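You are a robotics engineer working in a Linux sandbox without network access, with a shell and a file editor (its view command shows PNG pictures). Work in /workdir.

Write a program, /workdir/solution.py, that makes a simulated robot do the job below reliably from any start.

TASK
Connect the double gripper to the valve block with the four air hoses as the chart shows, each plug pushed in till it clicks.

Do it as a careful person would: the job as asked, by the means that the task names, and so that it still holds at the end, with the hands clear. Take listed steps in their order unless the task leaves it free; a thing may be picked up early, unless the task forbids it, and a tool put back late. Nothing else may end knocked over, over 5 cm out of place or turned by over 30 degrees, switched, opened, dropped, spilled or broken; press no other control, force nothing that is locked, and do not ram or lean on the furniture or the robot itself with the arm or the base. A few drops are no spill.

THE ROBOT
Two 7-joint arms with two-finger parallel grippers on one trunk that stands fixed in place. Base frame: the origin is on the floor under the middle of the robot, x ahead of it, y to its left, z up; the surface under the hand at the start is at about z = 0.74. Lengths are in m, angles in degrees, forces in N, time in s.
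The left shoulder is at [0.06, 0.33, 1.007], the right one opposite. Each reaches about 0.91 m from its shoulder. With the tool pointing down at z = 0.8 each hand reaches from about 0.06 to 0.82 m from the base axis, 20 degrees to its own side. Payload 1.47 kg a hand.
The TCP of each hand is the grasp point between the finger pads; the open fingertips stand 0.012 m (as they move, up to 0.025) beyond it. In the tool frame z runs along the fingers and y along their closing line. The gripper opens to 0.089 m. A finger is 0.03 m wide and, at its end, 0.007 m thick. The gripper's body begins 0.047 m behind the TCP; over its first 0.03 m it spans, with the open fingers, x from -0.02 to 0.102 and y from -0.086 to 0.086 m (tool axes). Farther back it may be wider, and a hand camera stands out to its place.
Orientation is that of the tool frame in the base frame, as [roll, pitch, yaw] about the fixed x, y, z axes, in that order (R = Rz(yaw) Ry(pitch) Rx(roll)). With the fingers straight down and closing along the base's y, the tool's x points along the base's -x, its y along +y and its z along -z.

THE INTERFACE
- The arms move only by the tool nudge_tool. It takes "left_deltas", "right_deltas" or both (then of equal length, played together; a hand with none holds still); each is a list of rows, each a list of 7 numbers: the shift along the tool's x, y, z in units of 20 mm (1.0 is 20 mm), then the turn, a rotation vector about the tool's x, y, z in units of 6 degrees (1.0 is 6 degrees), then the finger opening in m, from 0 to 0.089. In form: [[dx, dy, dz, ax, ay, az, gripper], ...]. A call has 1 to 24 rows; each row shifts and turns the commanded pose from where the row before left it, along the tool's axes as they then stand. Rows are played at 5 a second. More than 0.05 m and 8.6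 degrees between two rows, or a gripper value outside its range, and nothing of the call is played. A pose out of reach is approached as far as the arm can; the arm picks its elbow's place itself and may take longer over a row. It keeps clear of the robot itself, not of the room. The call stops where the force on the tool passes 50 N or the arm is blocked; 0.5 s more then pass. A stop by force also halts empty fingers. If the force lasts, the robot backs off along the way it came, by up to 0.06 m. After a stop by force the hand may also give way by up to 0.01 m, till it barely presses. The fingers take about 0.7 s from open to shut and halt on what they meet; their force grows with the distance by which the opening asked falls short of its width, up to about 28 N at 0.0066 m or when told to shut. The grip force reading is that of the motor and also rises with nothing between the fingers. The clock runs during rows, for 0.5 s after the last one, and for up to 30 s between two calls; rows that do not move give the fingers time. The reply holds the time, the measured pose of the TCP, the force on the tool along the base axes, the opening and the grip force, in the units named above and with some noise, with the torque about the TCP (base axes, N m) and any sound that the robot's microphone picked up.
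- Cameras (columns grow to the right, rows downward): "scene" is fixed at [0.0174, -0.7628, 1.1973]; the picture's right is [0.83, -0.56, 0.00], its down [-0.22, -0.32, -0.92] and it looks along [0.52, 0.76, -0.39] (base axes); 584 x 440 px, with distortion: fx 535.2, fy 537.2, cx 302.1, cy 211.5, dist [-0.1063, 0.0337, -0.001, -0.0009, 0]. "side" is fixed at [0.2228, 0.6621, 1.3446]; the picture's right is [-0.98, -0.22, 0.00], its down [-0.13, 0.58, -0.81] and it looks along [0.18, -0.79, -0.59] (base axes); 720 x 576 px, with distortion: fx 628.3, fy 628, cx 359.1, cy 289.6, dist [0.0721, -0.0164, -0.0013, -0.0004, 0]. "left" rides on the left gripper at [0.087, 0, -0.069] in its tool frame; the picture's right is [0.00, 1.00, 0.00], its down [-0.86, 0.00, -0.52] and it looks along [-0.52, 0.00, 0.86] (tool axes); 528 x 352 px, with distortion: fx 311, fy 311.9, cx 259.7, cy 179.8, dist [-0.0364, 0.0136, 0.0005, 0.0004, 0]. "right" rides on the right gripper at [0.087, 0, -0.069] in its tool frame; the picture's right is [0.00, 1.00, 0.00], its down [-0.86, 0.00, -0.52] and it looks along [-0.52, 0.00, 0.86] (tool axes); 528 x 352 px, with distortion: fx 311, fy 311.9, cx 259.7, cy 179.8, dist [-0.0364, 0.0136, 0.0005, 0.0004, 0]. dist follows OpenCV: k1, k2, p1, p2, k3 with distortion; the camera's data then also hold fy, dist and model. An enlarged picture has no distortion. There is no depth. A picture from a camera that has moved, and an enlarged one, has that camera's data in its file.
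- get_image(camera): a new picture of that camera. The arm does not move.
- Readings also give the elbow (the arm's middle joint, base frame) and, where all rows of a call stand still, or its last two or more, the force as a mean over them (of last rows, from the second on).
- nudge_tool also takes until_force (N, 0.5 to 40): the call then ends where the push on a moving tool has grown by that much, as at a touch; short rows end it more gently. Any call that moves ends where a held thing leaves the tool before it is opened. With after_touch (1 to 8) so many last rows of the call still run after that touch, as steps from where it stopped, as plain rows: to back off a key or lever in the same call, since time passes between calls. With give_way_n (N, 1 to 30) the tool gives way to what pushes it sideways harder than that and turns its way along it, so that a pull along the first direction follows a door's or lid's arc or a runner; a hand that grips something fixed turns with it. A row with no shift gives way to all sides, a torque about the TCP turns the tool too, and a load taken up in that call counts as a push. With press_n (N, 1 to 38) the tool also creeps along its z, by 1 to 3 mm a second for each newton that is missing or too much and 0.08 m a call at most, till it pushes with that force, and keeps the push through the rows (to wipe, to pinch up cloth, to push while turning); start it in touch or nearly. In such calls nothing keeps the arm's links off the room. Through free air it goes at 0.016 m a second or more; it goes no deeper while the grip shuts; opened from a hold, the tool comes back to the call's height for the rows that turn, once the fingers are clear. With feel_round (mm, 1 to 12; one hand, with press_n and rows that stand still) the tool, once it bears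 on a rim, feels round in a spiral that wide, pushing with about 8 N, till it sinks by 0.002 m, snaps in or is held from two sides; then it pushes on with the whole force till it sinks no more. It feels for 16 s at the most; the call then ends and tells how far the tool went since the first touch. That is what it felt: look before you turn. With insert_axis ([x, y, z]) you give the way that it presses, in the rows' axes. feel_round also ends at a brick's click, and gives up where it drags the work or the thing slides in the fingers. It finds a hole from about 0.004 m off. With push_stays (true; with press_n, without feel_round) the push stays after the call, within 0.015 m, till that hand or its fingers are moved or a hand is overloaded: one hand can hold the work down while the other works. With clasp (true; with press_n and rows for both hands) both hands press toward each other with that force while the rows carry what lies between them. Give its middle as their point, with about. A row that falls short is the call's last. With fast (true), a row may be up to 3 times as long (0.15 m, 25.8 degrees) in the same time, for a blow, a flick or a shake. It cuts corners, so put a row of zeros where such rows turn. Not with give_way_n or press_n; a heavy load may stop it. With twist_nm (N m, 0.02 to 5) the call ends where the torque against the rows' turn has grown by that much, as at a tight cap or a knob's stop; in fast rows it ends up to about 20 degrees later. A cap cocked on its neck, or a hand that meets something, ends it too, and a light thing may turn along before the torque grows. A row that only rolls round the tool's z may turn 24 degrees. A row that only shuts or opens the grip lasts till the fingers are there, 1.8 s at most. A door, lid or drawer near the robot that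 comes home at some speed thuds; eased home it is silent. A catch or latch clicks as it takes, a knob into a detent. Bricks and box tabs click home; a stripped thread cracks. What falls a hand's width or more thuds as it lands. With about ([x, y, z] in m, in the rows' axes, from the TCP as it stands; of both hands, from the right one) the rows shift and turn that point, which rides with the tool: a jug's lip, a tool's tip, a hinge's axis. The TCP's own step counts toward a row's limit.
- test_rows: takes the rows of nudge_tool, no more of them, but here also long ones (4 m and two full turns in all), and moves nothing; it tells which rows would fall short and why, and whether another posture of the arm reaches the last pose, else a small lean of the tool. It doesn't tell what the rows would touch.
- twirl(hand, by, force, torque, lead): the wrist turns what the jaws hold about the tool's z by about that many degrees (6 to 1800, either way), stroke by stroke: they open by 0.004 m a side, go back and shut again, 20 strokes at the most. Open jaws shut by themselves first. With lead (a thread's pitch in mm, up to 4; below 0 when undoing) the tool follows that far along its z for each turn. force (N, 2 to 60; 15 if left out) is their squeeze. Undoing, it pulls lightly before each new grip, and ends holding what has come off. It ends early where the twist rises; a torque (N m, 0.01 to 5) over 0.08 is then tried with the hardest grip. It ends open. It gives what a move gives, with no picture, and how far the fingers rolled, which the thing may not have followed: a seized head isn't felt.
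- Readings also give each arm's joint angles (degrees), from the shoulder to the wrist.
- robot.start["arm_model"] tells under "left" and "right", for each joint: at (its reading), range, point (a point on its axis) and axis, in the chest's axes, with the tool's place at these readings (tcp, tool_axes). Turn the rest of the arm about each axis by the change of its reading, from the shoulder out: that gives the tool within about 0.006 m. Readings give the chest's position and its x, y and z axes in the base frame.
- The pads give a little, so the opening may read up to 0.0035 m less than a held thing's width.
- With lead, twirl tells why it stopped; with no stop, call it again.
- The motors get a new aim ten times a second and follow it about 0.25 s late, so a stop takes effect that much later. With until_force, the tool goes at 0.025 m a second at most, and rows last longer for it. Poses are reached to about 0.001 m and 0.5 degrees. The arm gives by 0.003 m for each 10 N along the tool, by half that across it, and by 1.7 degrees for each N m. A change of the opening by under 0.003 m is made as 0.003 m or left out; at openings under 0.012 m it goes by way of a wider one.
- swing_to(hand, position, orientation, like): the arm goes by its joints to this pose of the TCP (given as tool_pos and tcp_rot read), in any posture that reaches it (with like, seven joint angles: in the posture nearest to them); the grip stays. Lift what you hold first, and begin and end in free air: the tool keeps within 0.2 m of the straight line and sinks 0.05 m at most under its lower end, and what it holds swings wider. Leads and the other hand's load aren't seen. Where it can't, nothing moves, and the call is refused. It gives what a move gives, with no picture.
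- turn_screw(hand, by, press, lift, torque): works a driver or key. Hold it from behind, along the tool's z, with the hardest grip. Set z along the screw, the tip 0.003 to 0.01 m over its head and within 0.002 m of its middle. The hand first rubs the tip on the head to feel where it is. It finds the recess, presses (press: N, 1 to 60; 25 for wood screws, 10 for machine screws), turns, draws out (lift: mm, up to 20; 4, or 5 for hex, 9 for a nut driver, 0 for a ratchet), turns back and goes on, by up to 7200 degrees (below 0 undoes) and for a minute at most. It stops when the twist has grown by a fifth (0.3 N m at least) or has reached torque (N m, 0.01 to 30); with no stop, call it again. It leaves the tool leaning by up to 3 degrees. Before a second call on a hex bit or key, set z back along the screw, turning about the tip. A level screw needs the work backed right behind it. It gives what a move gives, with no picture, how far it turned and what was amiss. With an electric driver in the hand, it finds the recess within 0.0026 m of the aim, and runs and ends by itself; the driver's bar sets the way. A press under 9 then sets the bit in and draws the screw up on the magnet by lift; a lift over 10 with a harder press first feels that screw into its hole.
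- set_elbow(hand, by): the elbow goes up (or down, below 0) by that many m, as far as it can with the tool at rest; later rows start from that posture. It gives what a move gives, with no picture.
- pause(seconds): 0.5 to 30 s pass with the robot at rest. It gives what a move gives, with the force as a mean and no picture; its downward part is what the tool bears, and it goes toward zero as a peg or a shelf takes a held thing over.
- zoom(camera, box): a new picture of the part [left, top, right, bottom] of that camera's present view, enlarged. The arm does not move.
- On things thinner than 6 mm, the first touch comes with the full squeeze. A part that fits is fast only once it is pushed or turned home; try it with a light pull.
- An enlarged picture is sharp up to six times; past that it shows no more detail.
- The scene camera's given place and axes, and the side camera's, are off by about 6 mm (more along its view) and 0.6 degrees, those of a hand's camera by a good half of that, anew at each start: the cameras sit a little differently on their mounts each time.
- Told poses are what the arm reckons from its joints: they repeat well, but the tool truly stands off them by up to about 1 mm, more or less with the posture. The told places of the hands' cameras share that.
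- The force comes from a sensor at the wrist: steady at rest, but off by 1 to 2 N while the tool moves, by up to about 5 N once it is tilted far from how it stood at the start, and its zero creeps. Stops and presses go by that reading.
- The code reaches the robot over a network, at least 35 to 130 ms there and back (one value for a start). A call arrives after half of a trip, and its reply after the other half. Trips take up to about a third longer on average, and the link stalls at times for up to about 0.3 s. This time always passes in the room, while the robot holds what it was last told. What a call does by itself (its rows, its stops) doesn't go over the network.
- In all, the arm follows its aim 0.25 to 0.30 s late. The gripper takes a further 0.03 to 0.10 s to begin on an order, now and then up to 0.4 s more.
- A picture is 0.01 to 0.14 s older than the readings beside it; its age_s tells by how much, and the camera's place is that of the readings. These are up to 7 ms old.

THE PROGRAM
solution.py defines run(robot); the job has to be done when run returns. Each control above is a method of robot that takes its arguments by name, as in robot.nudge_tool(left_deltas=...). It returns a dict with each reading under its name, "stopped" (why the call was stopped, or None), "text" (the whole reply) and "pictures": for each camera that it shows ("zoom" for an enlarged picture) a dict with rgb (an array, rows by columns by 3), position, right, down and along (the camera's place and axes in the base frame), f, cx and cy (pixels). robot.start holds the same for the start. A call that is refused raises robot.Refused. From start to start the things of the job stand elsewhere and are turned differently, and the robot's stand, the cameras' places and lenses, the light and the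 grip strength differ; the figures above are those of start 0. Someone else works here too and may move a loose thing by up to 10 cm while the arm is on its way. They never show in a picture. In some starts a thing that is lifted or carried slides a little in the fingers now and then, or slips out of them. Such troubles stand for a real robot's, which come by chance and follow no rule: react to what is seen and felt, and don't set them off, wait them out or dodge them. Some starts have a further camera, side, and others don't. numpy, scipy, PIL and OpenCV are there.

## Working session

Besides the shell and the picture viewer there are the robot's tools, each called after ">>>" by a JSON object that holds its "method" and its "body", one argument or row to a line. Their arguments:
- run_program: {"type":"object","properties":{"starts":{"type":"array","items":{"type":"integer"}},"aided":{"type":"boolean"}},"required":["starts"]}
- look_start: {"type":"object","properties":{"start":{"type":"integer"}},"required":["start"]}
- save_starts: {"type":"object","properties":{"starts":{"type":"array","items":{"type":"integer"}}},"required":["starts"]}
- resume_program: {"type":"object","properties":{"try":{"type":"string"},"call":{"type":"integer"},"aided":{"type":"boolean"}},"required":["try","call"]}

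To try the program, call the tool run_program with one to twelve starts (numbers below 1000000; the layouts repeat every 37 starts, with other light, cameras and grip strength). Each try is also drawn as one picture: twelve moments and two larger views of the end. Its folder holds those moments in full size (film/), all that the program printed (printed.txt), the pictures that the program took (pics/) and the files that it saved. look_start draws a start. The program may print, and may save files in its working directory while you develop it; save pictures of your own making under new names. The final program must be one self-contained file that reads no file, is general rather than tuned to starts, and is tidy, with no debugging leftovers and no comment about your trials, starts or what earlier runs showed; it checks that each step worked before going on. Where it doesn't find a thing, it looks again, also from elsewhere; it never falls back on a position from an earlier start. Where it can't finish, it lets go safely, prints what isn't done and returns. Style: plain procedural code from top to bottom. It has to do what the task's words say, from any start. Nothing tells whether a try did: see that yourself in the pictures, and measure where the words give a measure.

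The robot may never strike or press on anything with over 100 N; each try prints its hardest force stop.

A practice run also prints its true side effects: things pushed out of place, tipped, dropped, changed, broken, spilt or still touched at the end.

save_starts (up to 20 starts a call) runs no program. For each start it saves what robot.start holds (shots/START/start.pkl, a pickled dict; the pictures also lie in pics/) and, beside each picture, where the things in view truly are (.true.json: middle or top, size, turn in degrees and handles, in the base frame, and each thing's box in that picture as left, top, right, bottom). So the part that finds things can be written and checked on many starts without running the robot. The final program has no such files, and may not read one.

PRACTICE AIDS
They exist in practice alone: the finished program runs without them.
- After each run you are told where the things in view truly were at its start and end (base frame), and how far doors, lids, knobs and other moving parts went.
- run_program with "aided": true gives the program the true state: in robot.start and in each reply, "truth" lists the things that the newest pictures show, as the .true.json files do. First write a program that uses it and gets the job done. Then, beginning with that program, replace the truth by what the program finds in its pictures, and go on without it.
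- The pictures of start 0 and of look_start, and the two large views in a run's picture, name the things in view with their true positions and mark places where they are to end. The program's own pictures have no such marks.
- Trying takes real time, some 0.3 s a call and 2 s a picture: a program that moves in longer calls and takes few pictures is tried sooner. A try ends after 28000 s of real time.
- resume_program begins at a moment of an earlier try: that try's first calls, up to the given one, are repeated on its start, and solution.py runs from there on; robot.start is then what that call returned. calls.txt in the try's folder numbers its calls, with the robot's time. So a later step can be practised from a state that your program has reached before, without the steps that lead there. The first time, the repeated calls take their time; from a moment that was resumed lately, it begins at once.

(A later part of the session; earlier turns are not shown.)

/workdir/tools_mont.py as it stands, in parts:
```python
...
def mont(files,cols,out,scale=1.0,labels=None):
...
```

```bash
cd /workdir; d=$(ls -d runs/* | tail -1); echo $d; head -30 $d/printed.txt | cut -c1-220
```

```text
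runs/009_start11
home 3.6 left [0.4004, 0.1403, 1.0504, -0.1275, 7.9, -0.1981] F [0.0, 0.1, 0.0] o 0.0888 0.1 [-94, 33, 138, 126, -28, 76, -126] [] 
home 9.9 right [0.4002, -0.1998, 1.05, -0.1, 7.9, 0.0] F [0.0, -0.2, 0.0] o 0.0888 0.1 [-100, 42, 139, 130, -32, 79, -130] [] 
[(np.float64(0.12054980384088262), array([ 0.636, -0.034,  0.785,  0.   ])), (np.float64(0.028905075839166457), array([ 0.636, -0.252,  0.785,  0.   ])), (np.float64(0.1565935814845607), array([ 0.638, -0.262,  0.785,  0
cal 13.2 left [0.5214, -0.0416, 0.9484, 0.2, 15.1, 0.0] F [0.2, 0.3, 0.1] o 0.0888 0.0 [-92, -25, 127, 103, 13, 50, -148] [] 
4 [ 0.     -0.0356  0.2131 -0.0426 -0.0217 -0.0227] [ 0.6356 -0.0342  0.785   0.3126]
cal 14.8 left [0.5507, -0.034, 0.8584, 0.424, 38.3002, 0.157] F [1.0, 0.6, 0.4] o 0.0888 0.1 [-85, -39, 124, 120, 8, 10, -135] [] 
8 [ 0.0308  1.127   1.3275  1.6067  3.7312 -1.2874] [ 0.638  -0.0353  0.785   0.2069]
cal 17.8 left [0.6074, -0.0668, 0.8997, 44.9136, 7.8, 0.0991] F [-0.1, 0.2, 0.2] o 0.0888 0.0 [-117, -54, 134, 61, 28, 75, -110] [] 
10 [-4.5083  0.429   3.6661 10.3455  4.0841 -1.4869] [ 0.6407 -0.04    0.7852  0.1652]
cal 20.2 left [0.629, -0.04, 0.8778, 0.2007, 0.2, 0.2] F [0.0, 0.1, -0.1] o 0.0888 0.0 [-128, -53, 144, 60, 29, 75, -159] [] 
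14 [-3.4764  2.5981  2.8926  4.3734  3.7169 -1.0405] [ 0.6402 -0.0388  0.7862  0.2245]
cal 25.6 right [0.5247, -0.2626, 0.9497, -0.3489, 14.8001, 0.1934] F [0.1, -0.5, 0.1] o 0.0888 0.1 [-85, 43, 106, 129, -55, 61, -132] [] 
4 [ 0.0001  0.0169 -0.1021  0.0112 -0.4018 -0.4157] [ 0.6376 -0.2612  0.785   0.5815]
cal 27.4 right [0.5521, -0.2621, 0.8586, 0.724, 38.3002, 0.157] F [0.4, -1.0, -0.2] o 0.0888 0.0 [-78, 35, 83, 140, -107, 29, -92] [] 
8 [-0.0848  1.7883  1.9915 -0.2084 -5.0891 -3.7481] [ 0.6401 -0.2599  0.7849  0.3845]
cal 30.4 right [0.6095, -0.2282, 0.8988, -44.7, 7.8, 0.0] F [-0.2, -0.3, 0.1] o 0.0888 0.0 [-45, 42, 73, 104, -51, 68, -91] [] 
11 [-1.1245  1.8735  1.5543 -1.7542 -4.9458 -4.4479] [ 0.6396 -0.2609  0.7849  0.2619]
cal 32.8 right [0.6286, -0.2625, 0.8787, 0.1993, 0.2, -0.2] F [-0.2, -0.3, 0.2] o 0.0888 0.0 [-47, 54, 76, 96, -54, 75, -141] [] 
15 [-0.3439  0.5562  2.1189  2.2195 -4.5409 -3.2413] [ 0.64   -0.2603  0.7843  0.3917]
chart 36.5 right [0.6498, -0.1804, 1.1432, 0.2416, 24.6, 0.0909] F [0.2, -0.9, -0.1] o 0.0888 0.0 [-47, 35, 91, 84, -52, 77, -138] [] 
over 39.6 left [0.4522, 0.0411, 1.0992, -0.0172, -9.9, 0.0985] F [-0.3, 0.3, -0.2] o 0.0888 0.0 [-106, -14, 132, 82, 15, 98, -153] [] 
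over 39.6 right [0.4498, -0.3394, 1.099, 0.0826, -10.0, 0.0985] F [-0.1, -0.1, 0.3] o 0.0888 0.2 [-84, 44, 116, 100, -34, 108, -147] [] 
hover 43.1 left [0.592, 0.1197, 0.9095, 92.0, -0.0, 0.0] F [0.0, 0.1, 0.1] o 0.0256 0.1 [-113, -36, 122, 96, 32, 67, -87] [] 
hover 43.1 right [0.6098, -0.3424, 0.9104, -87.9, 0.1, 0.0] F [-0.2, -0.2, 0.2] o 0.0256 0.0 [-56, 37, 68, 101, -37, 68, -69] [] 
hover 47.0 left [0.5454, 0.2098, 0.9103, 88.1003, -0.1, -0.2] F [-0.1, -0.1, 0.1] o 0.0256 0.1 [-103, -22, 111, 115, 24, 59, -95] [] 
hover 47.0 right [0.5292, -0.2515, 0.9097, -92.2003, -0.2, 0.1] F [-0.1, -0.2, 0.4] o 0.0256 0.0 [-66, 26, 83, 120, -30, 60, -56] [] 
grip 56.3 left [0.5465, 0.219, 0.7677, 87.601, -0.2, -0.3] F [-0.1, 0.0, 0.1] o 0.0152 27.5 [-118, -37, 129, 120, 43, 44, -109] [] 
grip 57.7 right [0.5297, -0.2605, 0.7667, -91.7998, 0.1, 0.1] F [-0.1, -0.3, 0.2] o 0.0152 27.8 [-49, 38, 58, 124, -48, 45, -46] [] 
held 58.9 left [0.5469, 0.2182, 0.8196, 88.301, 0.3, 0.2] F [-0.1, -0.2, -0.3] o 0.0152 27.9 [-113, -31, 123, 119, 35, 49, -103] [] 
held 58.9 right [0.5296, -0.2609, 0.8201, -92.3, 0.1, 0.0] F [-0.2, 0.1, -0.2] o 0.0152 27.7 [-55, 32, 67, 124, -40, 50, -51] [] 
```

```bash
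cd /workdir && ls . dev runs runs/009_start11 && cat dev/p1_head.py dev/p2_cam.py dev/p3_ports.py
```

```text
.:
dev
pics
runs
shots
solution.py
start0
tmp
tools_mont.py

dev:
ba0.py
base.py
cam.py
dbg.py
e1.py
e2.py
e3.py
e4.py
e5.py
e6.py
e7.py
kin.py
lay.py
p1_head.py
p2_cam.py
p3_ports.py
p4_move.py
t1.py

runs:
003_start0
004_start0
005_start0
006_start0
007_start0
008_start0
009_start11

runs/009_start11:
cal_left0.pkl
cal_left1.pkl
cal_left2.pkl
cal_left3.pkl
cal_right0.pkl
cal_right1.pkl
cal_right2.pkl
cal_right3.pkl
calls.txt
chart.pkl
film
film.png
held_black_left.pkl
held_black_right.pkl
held_red_left.pkl
held_red_right.pkl
hover_black_left.pkl
hover_black_right.pkl
hover_blue_left.pkl
hover_blue_right.pkl
hover_green_left.pkl
hover_green_right.pkl
hover_red_left.pkl
hover_red_right.pkl
label_left.pkl
label_right.pkl
near_black_left.pkl
near_black_right.pkl
near_red_left.pkl
near_red_right.pkl
over_left.pkl
over_right.pkl
pics
printed.txt
solution.py
survey_left.pkl
survey_right.pkl
"""Connect the double gripper to the valve block with four air hoses, as the chart shows."""
import itertools

import cv2
import numpy as np
from scipy.optimize import least_squares
from scipy.spatial.transform import Rotation

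HANDS = ("left", "right")
SIDE = {"left": 1.0, "right": -1.0}
COLOURS = ("blue", "red", "green", "black")
UP = np.array([0.0, 0.0, 1.0])

# The parts, in metres. Along a plug, 0 is its middle and the stem points to the positive side.
TABLE_Z = 0.74
PORT_HEIGHT = 0.045
PORT_PITCH = 0.04
RING_RADIUS = 0.0073
PLUG_RADIUS = 0.008
PLUG_TIP = 0.023
PLUG_FRONT = 0.009
PLUG_BACK = -0.015
STEM_RADIUS = 0.003
HOSE_RADIUS = 0.002

# The robot, in tool axes.
CAMERA_PLACE = np.array([0.087, 0.0, -0.069])
CAMERA_ALONG = np.array([-0.518, 0.0, 0.855])
FINGER_REACH = 0.025
JAW_WIDE = 0.089
HOME_JOINTS = [-100.0, 30.0, 120.0, 125.0, -25.0, 75.0, -140.0]


# ---------------------------------------------------------------- geometry and cameras

def turn(axis, degrees):
    return Rotation.from_euler(axis, degrees, degrees=True).as_matrix()


def heading(yaw):
    return np.array([np.cos(np.radians(yaw)), np.sin(np.radians(yaw)), 0.0])


def wrap(degrees):
    return (degrees + 180.0) % 360.0 - 180.0


def unit(vectors):
    return vectors / np.maximum(np.linalg.norm(vectors, axis=-1, keepdims=True), 1e-12)


def downward(yaw=0.0, tilt=0.0, lean=0.0):
    """Tool axes with the fingers down and the camera looking toward yaw."""
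    return turn("z", yaw) @ turn("x", lean) @ turn("y", -tilt) @ np.diag([-1.0, 1.0, -1.0])


def camera_of(picture):
    u, _, vt = np.linalg.svd(np.array([picture["right"], picture["down"], picture["along"]], float))
    return {"rgb": np.asarray(picture["rgb"], np.float32), "told": (np.array(picture["position"], float), u @ vt),
            "pos": np.array(picture["position"], float), "axes": u @ vt,
            "f": np.array([picture["f"], picture.get("fy", picture["f"])], float),
            "c": np.array([picture["cx"], picture["cy"]], float),
            "dist": np.array(picture.get("dist", np.zeros(5)), float)}


def mounted(cam, mount):
    """The camera moved from its told place by a shift and a turn in its own axes."""
    pos, axes = cam["told"]
    return dict(cam, pos=pos + mount[:3] @ axes, axes=Rotation.from_rotvec(mount[3:]).as_matrix() @ axes)


def project(cam, points):
    local = (np.asarray(points) - cam["pos"]) @ cam["axes"].T
    depth = np.maximum(local[..., 2], 1e-3)
    x, y = np.clip(local[..., 0] / depth, -2, 2), np.clip(local[..., 1] / depth, -2, 2)
    k1, k2, p1, p2, k3 = cam["dist"]
    r2 = x * x + y * y
    radial = 1 + r2 * (k1 + r2 * (k2 + r2 * k3))
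    u = x * radial + 2 * p1 * x * y + p2 * (r2 + 2 * x * x)
    v = y * radial + 2 * p2 * x * y + p1 * (r2 + 2 * y * y)
    return np.stack([u, v], -1) * cam["f"] + cam["c"]


def onto_plane(cam, pixels, point, normal=UP):
    matrix = np.array([[cam["f"][0], 0, cam["c"][0]], [0, cam["f"][1], cam["c"][1]], [0, 0, 1]])
    flat = cv2.undistortPoints(np.array(pixels, float).reshape(-1, 1, 2), matrix, cam["dist"]).reshape(-1, 2)
    rays = np.c_[flat, np.ones(len(flat))] @ cam["axes"]
    return cam["pos"] + rays * ((point - cam["pos"]) @ normal / (rays @ normal))[:, None]


def sample(image, pixels):
    """Bilinear values of an image at any array of pixels; 0 outside it."""
    flat = np.asarray(pixels, np.float32).reshape(-1, 2)
    padded = np.zeros((-(-len(flat) // 1024) * 1024, 2), np.float32)
    padded[:len(flat)] = flat
    values = cv2.remap(np.asarray(image, np.float32), padded.reshape(-1, 1024, 2), None, cv2.INTER_LINEAR)
    return values.reshape(len(padded), -1)[:len(flat)].reshape(pixels.shape[:-1] + image.shape[2:])


def grid(first, second):
    """All pairs of two lists of values, as an array of rows (second) by columns (first) by 2."""
    return np.stack(np.meshgrid(first, second), -1)


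# ---------------------------------------------------------------- ports

def blueness(cam):
    rgb = cam["rgb"]
    return (rgb[..., 2] - rgb[..., 0]) / (rgb[..., 2] + rgb[..., 0] + 20.0)


def port_places(block):
    """A block is [x, y, z, yaw] of the middle of its row of ports; the ports run from left to right."""
    return block[:3] + np.outer([1.5, 0.5, -0.5, -1.5], heading(block[3] + 90) * PORT_PITCH)


def find_port_rows(cam):
    """Rows of four blue rings on an upright face, the clearest first."""
    blue = blueness(cam)
    step = 0.002
    floor = grid(np.arange(0.3, 0.9, step), np.arange(-0.55, 0.55, step))
    centres = np.dstack([floor, np.full(floor.shape[:2], TABLE_Z + PORT_HEIGHT)])
    spokes = [np.array([0, np.cos(a), np.sin(a)]) for a in np.radians(np.arange(0, 360, 45))]
    ring = np.array([sample(blue, project(cam, centres + RING_RADIUS * s)) for s in spokes])
    around = np.array([sample(blue, project(cam, centres + 1.8 * RING_RADIUS * s)) for s in spokes])
    bore = sample(blue, project(cam, centres))
    likeness = np.sort(ring, 0)[:4].mean(0) - 0.5 * (np.sort(around, 0)[3:].mean(0) + bore)
    likeness = cv2.dilate(likeness.astype(np.float32), np.ones((3, 3)))
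    cells = grid(np.arange(floor.shape[1]), np.arange(floor.shape[0]))
    best, yaws = np.full(likeness.shape, -1.0), np.zeros(likeness.shape)
    for yaw in np.arange(-36, 37, 2.0):
        shifts = port_places(np.array([0, 0, 0, yaw]))[:, :2] / step
        four = np.array([sample(likeness, cells + shift) for shift in shifts])
        score = 0.5 * (four.mean(0) + four.min(0))
        yaws[score > best] = yaw
        best = np.maximum(best, score)
    best = cv2.GaussianBlur(best, (0, 0), 1.0)
    rows = []
    for _ in range(2):
        cell = np.unravel_index(np.argmax(best), best.shape)
        rows.append((best[cell], np.r_[centres[cell], yaws[cell]]))
        best[np.linalg.norm(centres - centres[cell], axis=-1) < 0.17] = -1
    return rows


def ring_centre(cam, place, yaw):
    """The pixel of the port ring that lies near this place, or None if it is not seen whole."""
    blue, across = blueness(cam), heading(yaw + 90)
    step = 0.0004
    flat = grid(np.arange(-0.03, 0.0301, step), np.arange(-0.03, 0.0301, step))
    radius = np.linalg.norm(flat, axis=-1)
    face = sample(blue, project(cam, place + flat[..., :1] * across + flat[..., 1:] * UP))
    pattern = (np.abs(radius - RING_RADIUS) < 0.0017)[45:-45, 45:-45].astype(np.float32)
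    _, likeness, _, corner = cv2.minMaxLoc(cv2.matchTemplate(face, pattern, cv2.TM_CCOEFF_NORMED))
    if likeness < 0.6:
        return None
    centre = flat[corner[1] + 30, corner[0] + 30]
    angles = np.radians(np.arange(0, 360, 10))
    spokes, radii = np.c_[np.cos(angles), np.sin(angles)], np.arange(0.004, 0.0112, 0.0001)
    for _ in range(3):
        spots = centre + radii[:, None, None] * spokes
        weight = sample(blue, project(cam, place + spots[..., :1] * across + spots[..., 1:] * UP))
        height = weight.max(0) - np.median(weight[-1])
        if height.min() < 0.5 * np.median(height):
            return None
        weight = np.clip(weight - weight.max(0) + 0.6 * height, 0, None)
        centre = centre + 2 * (radii @ weight / weight.sum(0)) @ spokes / len(spokes)
    return project(cam, place + centre[0] * across + centre[1] * UP)


def fit_block(views, mount, block):
    """The camera's mount and the block's place that best explain the rings seen in all views."""
    for _ in range(2):
        seen = [(cam, port, ring_centre(mounted(cam, mount), place, block[3]))
                for cam in views for port, place in enumerate(port_places(block))]
        seen = [item for item in seen if item[2] is not None]

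        def errors(x):
            places = port_places(x[6:])
            misses = [project(mounted(cam, x[:6]), places[port]) - pixel for cam, port, pixel in seen]
            return np.r_[np.ravel(misses) / 0.4, x[:6] / [0.004, 0.004, 0.01, 0.008, 0.008, 0.008],
                         (x[8] - TABLE_Z - PORT_HEIGHT) / 0.0005]

        fit = least_squares(errors, np.r_[mount, block], x_scale=[0.001] * 9 + [0.1], loss="soft_l1", f_scale=2.0)
        mount, block = fit.x[:6], fit.x[6:]
    return mount, block, int(np.sum(np.abs(fit.fun[:-7]).reshape(-1, 2).max(1) < 3))
```

```bash
cd /workdir && cat dev/p4_move.py dev/dbg.py dev/e7.py dev/lay.py tools_mont.py
```

```text
# ---------------------------------------------------------------- moving and looking
# A pose is [x, y, z, yaw, tilt, lean]: the TCP and the angles of downward().

def axes_of(pose):
    return downward(*pose[3:])


def tool_pose(world, hand):
    reading = world["reading"]
    axes = Rotation.from_euler("xyz", reading[hand + "_tcp_rot"], degrees=True).as_matrix()
    yaw, lean, pitch = Rotation.from_matrix(axes @ downward()).as_euler("ZXY", degrees=True)
    middle = SIDE[hand] * 110.0
    return np.r_[reading[hand + "_tool_pos"], middle + wrap(yaw - middle), -pitch, lean]


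def note(world, reading):
    world["reading"] = reading
    world["heard"] += [line[6:].strip() for line in reading["text"].splitlines() if line.startswith("heard:")]
    return reading


def rows_between(poses, jaw):
    rows = []
    for before, after in zip(poses, poses[1:]):
        axes = axes_of(before)
        twist = Rotation.from_matrix(axes.T @ axes_of(after)).as_rotvec(degrees=True)
        rows.append([*map(float, axes.T @ (after[:3] - before[:3]) / 0.02), *map(float, twist / 6), float(jaw)])
    return rows


def move(robot, world, paths, step=0.04, rest=1, **options):
    """Lead each hand through its list of poses, all in step. True if nothing stopped the call."""
    tracks = {hand: [tool_pose(world, hand)] for hand in paths}
    for leg in range(max(len(path) for path in paths.values())):
        spans = {hand: np.asarray(path[min(leg, len(path) - 1)]) - tracks[hand][-1] for hand, path in paths.items()}
        count = max(1, *(int(np.ceil(max(np.linalg.norm(span[:3]) / step, np.abs(span[3:]).sum() / 8.0)))
                         for span in spans.values()))
        for hand, span in spans.items():
            tracks[hand] += [tracks[hand][-1] + span * (k + 1) / count for k in range(count)]
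    rows = {hand + "_deltas": rows_between(track + track[-1:] * rest, world["jaw"][hand])
            for hand, track in tracks.items()}
    for first in range(0, len(next(iter(rows.values()))), 24):
        part = {name: values[first:first + 24] for name, values in rows.items()}
        if note(world, robot.nudge_tool(**part, **options))["stopped"]:
            return False
    return True


def set_jaw(robot, world, hand, opening):
    world["jaw"][hand] = opening
    note(world, robot.nudge_tool(**{hand + "_deltas": [[0.0] * 6 + [opening]] * 3}))
    return world["reading"][hand + "_opening"]


def aimed(target, distance, yaw, tilt):
    """The pose from which the hand's camera has the target in the middle of its picture."""
    return np.r_[target - downward(yaw, tilt) @ (CAMERA_PLACE + distance * CAMERA_ALONG), yaw, tilt, 0.0]


def look(robot, world, hand, target=None, reach=0.0):
    """A picture from a hand's camera; with a target, enlarged to show about that reach round it."""
    if target is None:
        return mounted(camera_of(robot.get_image(camera=hand)["pictures"][hand]), world["mount"][hand])
    pose, lens = tool_pose(world, hand), world["lens"][hand]
    axes = axes_of(pose)
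    cam = mounted(dict(lens, told=(pose[:3] + axes @ lens["told"][0], lens["told"][1] @ axes.T)), world["mount"][hand])
    size = np.array(lens["rgb"].shape[1::-1], float)
    half = size / 2 * min(1.0, 2 * reach * cam["f"][1] / np.linalg.norm(target - cam["pos"]) / size[1])
    middle = np.clip(project(cam, target), half, size - half)
    box = [int(round(value)) for value in (*(middle - half), *(middle + half))]
    return mounted(camera_of(robot.zoom(camera=hand, box=box)["pictures"]["zoom"]), world["mount"][hand])


def new_world(start):
    world = {"reading": start, "heard": [], "jaw": {hand: JAW_WIDE for hand in HANDS},
             "mount": {hand: np.zeros(6) for hand in HANDS}, "lens": {}}
    for hand in HANDS:
        cam, pose = camera_of(start["pictures"][hand]), tool_pose(world, hand)
        world["lens"][hand] = dict(cam, told=((cam["pos"] - pose[:3]) @ axes_of(pose), cam["axes"] @ axes_of(pose)))
    return world


def swing_home(robot, world, hand, pose):
    """Go to a pose high over the table with the elbow up and the wrist unwound."""
    angles = Rotation.from_matrix(axes_of(pose)).as_euler("xyz", degrees=True)
    note(world, robot.swing_to(hand=hand, position=[*map(float, pose[:3])], orientation=[*map(float, angles)],
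                               like=HOME_JOINTS))


import pickle
def dump(name,cam,world,**more):
    r=world['reading']
    pickle.dump(dict(cam=dict(cam,rgb=cam['rgb'].astype(np.uint8)),reading={k:v for k,v in r.items() if k not in('pictures','arm_model')},
        mount=dict(world['mount']),blocks=world.get('blocks'),**more),open(name+'.pkl','wb'))
def show(world,h,t=''):
    r=world['reading'];print(t,r['time'],h,np.round(tool_pose(world,h),4).tolist(),'F',r[h+'_wrist_force'],'o',r[h+'_opening'],r[h+'_grip_force'],np.round(r[h+'_joint angles']).astype(int).tolist(),world['heard'],(r['stopped'] or '')[:70])
def run(robot):
    np.set_printoptions(precision=4,suppress=True,linewidth=170)
    world=new_world(robot.start)
    T=robot.start['truth']
    for h in HANDS:
        swing_home(robot,world,h,np.r_[0.40,SIDE[h]*0.17-0.03,1.05,0,8,0]);show(world,h,'home')
    rows=[]
    for h in HANDS:
        cam=look(robot,world,h);dump('survey_'+h,cam,world);rows+=find_port_rows(cam)
    print(rows)
    rows.sort(key=lambda r:-r[0])
    a=rows[0][1];b=[r[1] for r in rows if np.linalg.norm(r[1][:2]-a[:2])>0.17][0]
    blocks=dict(zip(HANDS,sorted([a,b],key=lambda b:-b[1])));world['blocks']=blocks
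    park={h:np.r_[0.33,SIDE[h]*0.42,1.08,0,0,0] for h in HANDS}
    for h,o in (HANDS,HANDS[::-1]):
        views=[];B=blocks[h]
        for k,(dist,yaw,tilt) in enumerate(((0.3,0,15),(0.21,0,38),(0.22,SIDE[h]*45,8),(0.19,0,0))):
            move(robot,world,{h:[aimed(B[:3],dist,B[3]+yaw,tilt)],o:[park[o]]});show(world,h,'cal')
            views.append(look(robot,world,h));dump(f'cal_{h}{k}',views[-1],world)
            world['mount'][h],B,n=fit_block(views,world['mount'][h],B)
            print(n,world['mount'][h]*1000,B)
            if k==1: dump(f'label_{h}',look(robot,world,h,B[:3]+[0,0,0.01],0.06),world)
        blocks[h]=B
        move(robot,world,{h:[aimed(B[:3],0.33,B[3],0)]})
    mid=(blocks['left']+blocks['right'])/2
    move(robot,world,{'right':[aimed(mid[:3]+[0.25,-0.03,0.15],0.42,0,25)]});show(world,'right','chart')
    dump('chart',look(robot,world,'right'),world)
    over={h:np.r_[mid[0]-0.19,mid[1]+SIDE[h]*0.19,1.10,0,-10,0] for h in HANDS}
    move(robot,world,{h:[over[h]] for h in HANDS})
    for h in HANDS:
        show(world,h,'over');dump('over_'+h,look(robot,world,h),world,truth=T)
    for col in COLOURS:
        ps=sorted([t for t in T if t['name']==col+' hose plug'],key=lambda t:-t['centre'][1])
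        a,b=[np.array(t['centre']) for t in ps];d=(a-b)/np.linalg.norm(a-b)
        G={'left':(a,np.degrees(np.arctan2(d[1],d[0]))),'right':(b,np.degrees(np.arctan2(-d[1],-d[0])))}
        world['jaw']={h:0.026 for h in HANDS}
        move(robot,world,{h:[np.r_[p[:2]-0.02*heading(y)[:2],0.91,y,0,0]] for h,(p,y) in G.items()})
        for h,(p,y) in G.items():
            cam=look(robot,world,h,p,0.06);show(world,h,'hover')
            dump(f'hover_{col}_{h}',cam,world,truth=robot.pause(seconds=0.5)['truth'],col=col,guess=(p,y))
        if col not in('red','black'):continue
        if any(mid[0]-p[0]<0.085 for p,y in G.values()):continue
        at=lambda z:{h:[np.r_[p[:2]-0.011*heading(y)[:2],z,y,0,0]] for h,(p,y) in G.items()}
        move(robot,world,at(0.80))
        for h,(p,y) in G.items():
            cam=look(robot,world,h,p,0.04)
            dump(f'near_{col}_{h}',cam,world,truth=robot.pause(seconds=0.5)['truth'],col=col,guess=(p,y))
        move(robot,world,at(0.767),step=0.01)
        for h in HANDS:set_jaw(robot,world,h,0.0);show(world,h,'grip')
        move(robot,world,at(0.82))
        for h in HANDS:
            P=tool_pose(world,h);cam=look(robot,world,h,P[:3]+axes_of(P)@[-0.013,0,0.018],0.027)
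            dump(f'held_{col}_{h}',cam,world,truth=robot.pause(seconds=0.5)['truth'],col=col);show(world,h,'held')
        move(robot,world,at(0.768),step=0.02)
        for h in HANDS:set_jaw(robot,world,h,0.026)
        move(robot,world,at(0.91))
import json,glob,numpy as np
BX=[.54,.59,.54,.54,.49,.64,.49,.64,.54,.59,.59,.64,.59,.64,.54,.49,.54,.59,.59,.64,.49,.64,.49,.49,.49,.54,.54,.49,.59,.59,.49,.54,.54,.49,.59,.49,.64]
BY=[.06,.01,.11,.01,.11,.11,.16,.11,.01,.01,.01,-.04,.11,.01,.01,.11,.06,.11,.16,.11,.01,.16,.06,.06,.16,.01,.01,.16,.01,-.04,.11,.06,.06,.11,.11,.06,.01]
def things(s):
    T={}
    for f in sorted(glob.glob(f'/workdir/shots/{s%37}/pics/*.true.json')):
        for t in json.load(open(f))['things']: T[(t['name'],tuple(t['centre']))]=t
    return list(T.values())
def plugs(s):
    return {c:sorted([np.array(t['centre']) for t in things(s) if t['name']==c+' hose plug'],key=lambda p:-p[1]) for c in ('blue','red','green','black')}
if __name__=='__main__':
  for s in range(37):
    P=plugs(s);o=[]
    for c,ps in P.items():
        for i,p in enumerate(ps):
            d=BX[s]-p[0];out=max(p[1]-(BY[s]+0.083),(BY[s]-0.22-0.083)-p[1])
            if d<0.085: o.append('%s%s d=%d out=%d'%(c,'LR'[i],d*1000,out*1000))
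            for c2,qs in P.items():
                if c2==c:continue
                a,b=qs;u=(b-a)/np.linalg.norm(b-a);t=np.clip((p-a)@u,-0.023,0.525);e=np.linalg.norm(p-a-t*u)
                if e<0.026:o.append('[%s%s~%s %d%s]'%(c,'LR'[i],c2,e*1000,' plug' if t<0.04 or t>0.46 else ''))
    print(s,o, 'z',sorted({p[2] for ps in P.values() for p in ps}))
import sys,cv2,numpy as np
def mont(files,cols,out,scale=1.0,labels=None):
    ims=[]
    for i,f in enumerate(files):
        im=cv2.imread(f) if isinstance(f,str) else f
        if im is None: im=np.zeros((10,10,3),np.uint8)
        if scale!=1: im=cv2.resize(im,None,fx=scale,fy=scale,interpolation=cv2.INTER_AREA if scale<1 else cv2.INTER_CUBIC)
        im=im.copy()
        lab=labels[i] if labels else (f if isinstance(f,str) else str(i))
        cv2.putText(im,str(lab)[-40:],(3,14),0,0.45,(0,255,255),1)
        ims.append(im)
    h=max(i.shape[0] for i in ims);w=max(i.shape[1] for i in ims)
    rows=(len(ims)+cols-1)//cols
    M=np.zeros((rows*h,cols*w,3),np.uint8)
    for i,im in enumerate(ims):
        M[i//cols*h:i//cols*h+im.shape[0],i%cols*w:i%cols*w+im.shape[1]]=im
    cv2.imwrite(out,M)
if __name__=='__main__':
    mont(sys.argv[4:],int(sys.argv[1]),sys.argv[3],float(sys.argv[2]))
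```

```bash
cd /workdir && cat runs/009_start11/printed.txt | cut -c1-220 | head -60; cat > dev/vw.py <<'EOF'
import pickle,sys,cv2,numpy as np
sys.path.insert(0,'/workdir')
from tools_mont import mont
def load(f): 
    d=pickle.load(open(f,'rb')); d['cam']['rgb']=d['cam']['rgb'].astype(np.float32); return d
if __name__=='__main__':
    fs=sys.argv[4:]
    mont([np.ascontiguousarray(load(f)['cam']['rgb'][...,::-1].astype(np.uint8)) for f in fs],int(sys.argv[1]),sys.argv[3],float(sys.argv[2]),labels=[f[-34:] for f in fs])
EOF
R=runs/009_start11; python3 dev/vw.py 3 1 tmp/a.png $R/survey_*.pkl $R/chart.pkl $R/label_*.pkl $R/cal_left1.pkl $R/over_*.pkl; python3 dev/vw.py 4 0.8 tmp/b.png $R/hover_*.pkl $R/near_*.pkl $R/held_*.pkl
```

```text
home 3.6 left [0.4004, 0.1403, 1.0504, -0.1275, 7.9, -0.1981] F [0.0, 0.1, 0.0] o 0.0888 0.1 [-94, 33, 138, 126, -28, 76, -126] [] 
home 9.9 right [0.4002, -0.1998, 1.05, -0.1, 7.9, 0.0] F [0.0, -0.2, 0.0] o 0.0888 0.1 [-100, 42, 139, 130, -32, 79, -130] [] 
[(np.float64(0.12054980384088262), array([ 0.636, -0.034,  0.785,  0.   ])), (np.float64(0.028905075839166457), array([ 0.636, -0.252,  0.785,  0.   ])), (np.float64(0.1565935814845607), array([ 0.638, -0.262,  0.785,  0
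cal 13.2 left [0.5214, -0.0416, 0.9484, 0.2, 15.1, 0.0] F [0.2, 0.3, 0.1] o 0.0888 0.0 [-92, -25, 127, 103, 13, 50, -148] [] 
4 [ 0.     -0.0356  0.2131 -0.0426 -0.0217 -0.0227] [ 0.6356 -0.0342  0.785   0.3126]
cal 14.8 left [0.5507, -0.034, 0.8584, 0.424, 38.3002, 0.157] F [1.0, 0.6, 0.4] o 0.0888 0.1 [-85, -39, 124, 120, 8, 10, -135] [] 
8 [ 0.0308  1.127   1.3275  1.6067  3.7312 -1.2874] [ 0.638  -0.0353  0.785   0.2069]
cal 17.8 left [0.6074, -0.0668, 0.8997, 44.9136, 7.8, 0.0991] F [-0.1, 0.2, 0.2] o 0.0888 0.0 [-117, -54, 134, 61, 28, 75, -110] [] 
10 [-4.5083  0.429   3.6661 10.3455  4.0841 -1.4869] [ 0.6407 -0.04    0.7852  0.1652]
cal 20.2 left [0.629, -0.04, 0.8778, 0.2007, 0.2, 0.2] F [0.0, 0.1, -0.1] o 0.0888 0.0 [-128, -53, 144, 60, 29, 75, -159] [] 
14 [-3.4764  2.5981  2.8926  4.3734  3.7169 -1.0405] [ 0.6402 -0.0388  0.7862  0.2245]
cal 25.6 right [0.5247, -0.2626, 0.9497, -0.3489, 14.8001, 0.1934] F [0.1, -0.5, 0.1] o 0.0888 0.1 [-85, 43, 106, 129, -55, 61, -132] [] 
4 [ 0.0001  0.0169 -0.1021  0.0112 -0.4018 -0.4157] [ 0.6376 -0.2612  0.785   0.5815]
cal 27.4 right [0.5521, -0.2621, 0.8586, 0.724, 38.3002, 0.157] F [0.4, -1.0, -0.2] o 0.0888 0.0 [-78, 35, 83, 140, -107, 29, -92] [] 
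8 [-0.0848  1.7883  1.9915 -0.2084 -5.0891 -3.7481] [ 0.6401 -0.2599  0.7849  0.3845]
cal 30.4 right [0.6095, -0.2282, 0.8988, -44.7, 7.8, 0.0] F [-0.2, -0.3, 0.1] o 0.0888 0.0 [-45, 42, 73, 104, -51, 68, -91] [] 
11 [-1.1245  1.8735  1.5543 -1.7542 -4.9458 -4.4479] [ 0.6396 -0.2609  0.7849  0.2619]
cal 32.8 right [0.6286, -0.2625, 0.8787, 0.1993, 0.2, -0.2] F [-0.2, -0.3, 0.2] o 0.0888 0.0 [-47, 54, 76, 96, -54, 75, -141] [] 
15 [-0.3439  0.5562  2.1189  2.2195 -4.5409 -3.2413] [ 0.64   -0.2603  0.7843  0.3917]
chart 36.5 right [0.6498, -0.1804, 1.1432, 0.2416, 24.6, 0.0909] F [0.2, -0.9, -0.1] o 0.0888 0.0 [-47, 35, 91, 84, -52, 77, -138] [] 
over 39.6 left [0.4522, 0.0411, 1.0992, -0.0172, -9.9, 0.0985] F [-0.3, 0.3, -0.2] o 0.0888 0.0 [-106, -14, 132, 82, 15, 98, -153] [] 
over 39.6 right [0.4498, -0.3394, 1.099, 0.0826, -10.0, 0.0985] F [-0.1, -0.1, 0.3] o 0.0888 0.2 [-84, 44, 116, 100, -34, 108, -147] [] 
hover 43.1 left [0.592, 0.1197, 0.9095, 92.0, -0.0, 0.0] F [0.0, 0.1, 0.1] o 0.0256 0.1 [-113, -36, 122, 96, 32, 67, -87] [] 
hover 43.1 right [0.6098, -0.3424, 0.9104, -87.9, 0.1, 0.0] F [-0.2, -0.2, 0.2] o 0.0256 0.0 [-56, 37, 68, 101, -37, 68, -69] [] 
hover 47.0 left [0.5454, 0.2098, 0.9103, 88.1003, -0.1, -0.2] F [-0.1, -0.1, 0.1] o 0.0256 0.1 [-103, -22, 111, 115, 24, 59, -95] [] 
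hover 47.0 right [0.5292, -0.2515, 0.9097, -92.2003, -0.2, 0.1] F [-0.1, -0.2, 0.4] o 0.0256 0.0 [-66, 26, 83, 120, -30, 60, -56] [] 
grip 56.3 left [0.5465, 0.219, 0.7677, 87.601, -0.2, -0.3] F [-0.1, 0.0, 0.1] o 0.0152 27.5 [-118, -37, 129, 120, 43, 44, -109] [] 
grip 57.7 right [0.5297, -0.2605, 0.7667, -91.7998, 0.1, 0.1] F [-0.1, -0.3, 0.2] o 0.0152 27.8 [-49, 38, 58, 124, -48, 45, -46] [] 
held 58.9 left [0.5469, 0.2182, 0.8196, 88.301, 0.3, 0.2] F [-0.1, -0.2, -0.3] o 0.0152 27.9 [-113, -31, 123, 119, 35, 49, -103] [] 
held 58.9 right [0.5296, -0.2609, 0.8201, -92.3, 0.1, 0.0] F [-0.2, 0.1, -0.2] o 0.0152 27.7 [-55, 32, 67, 124, -40, 50, -51] [] 
hover 68.6 left [0.6207, 0.1711, 0.91, 84.9, -0.1, 0.0] F [-0.2, -0.2, 0.0] o 0.026 0.0 [-121, -37, 124, 93, 33, 68, -100] [] 
hover 68.6 right [0.58, -0.2675, 0.91, -95.6, 0.2, 0.0] F [-0.1, -0.3, 0.2] o 0.026 0.1 [-53, 31, 70, 108, -33, 64, -55] [] 
hover 73.1 left [0.4417, -0.0002, 0.9096, 96.1997, 0.1, -0.2] F [-0.4, -0.1, 0.0] o 0.026 0.1 [-78, -23, 112, 114, 25, 60, -61] [] 
hover 73.1 right [0.4944, -0.4604, 0.9091, -83.3998, -0.1, -0.1] F [0.3, 0.1, 0.2] o 0.026 0.0 [-101, 30, 92, 124, -34, 62, -88] [] 
grip 82.1 left [0.4411, 0.0081, 0.7672, 96.5995, -0.3, 0.1] F [-0.1, 0.0, 0.2] o 0.0152 27.7 [-91, -36, 130, 120, 42, 44, -72] [] 
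grip 83.5 right [0.4954, -0.4695, 0.7673, -84.0007, -0.1, 0.4] F [0.0, 0.0, 0.6] o 0.0152 28.0 [-80, 38, 63, 128, -52, 45, -78] [] 
held 84.8 left [0.4417, 0.0082, 0.82, 96.6002, 0.1, 0.1] F [-0.3, -0.3, -0.5] o 0.0152 27.7 [-86, -31, 122, 119, 35, 49, -68] [] 
held 84.8 right [0.4945, -0.468, 0.8201, -83.5, -0.0, -0.1] F [-0.1, 0.1, 0.0] o 0.0152 27.8 [-87, 33, 73, 128, -43, 50, -84] [] 
```

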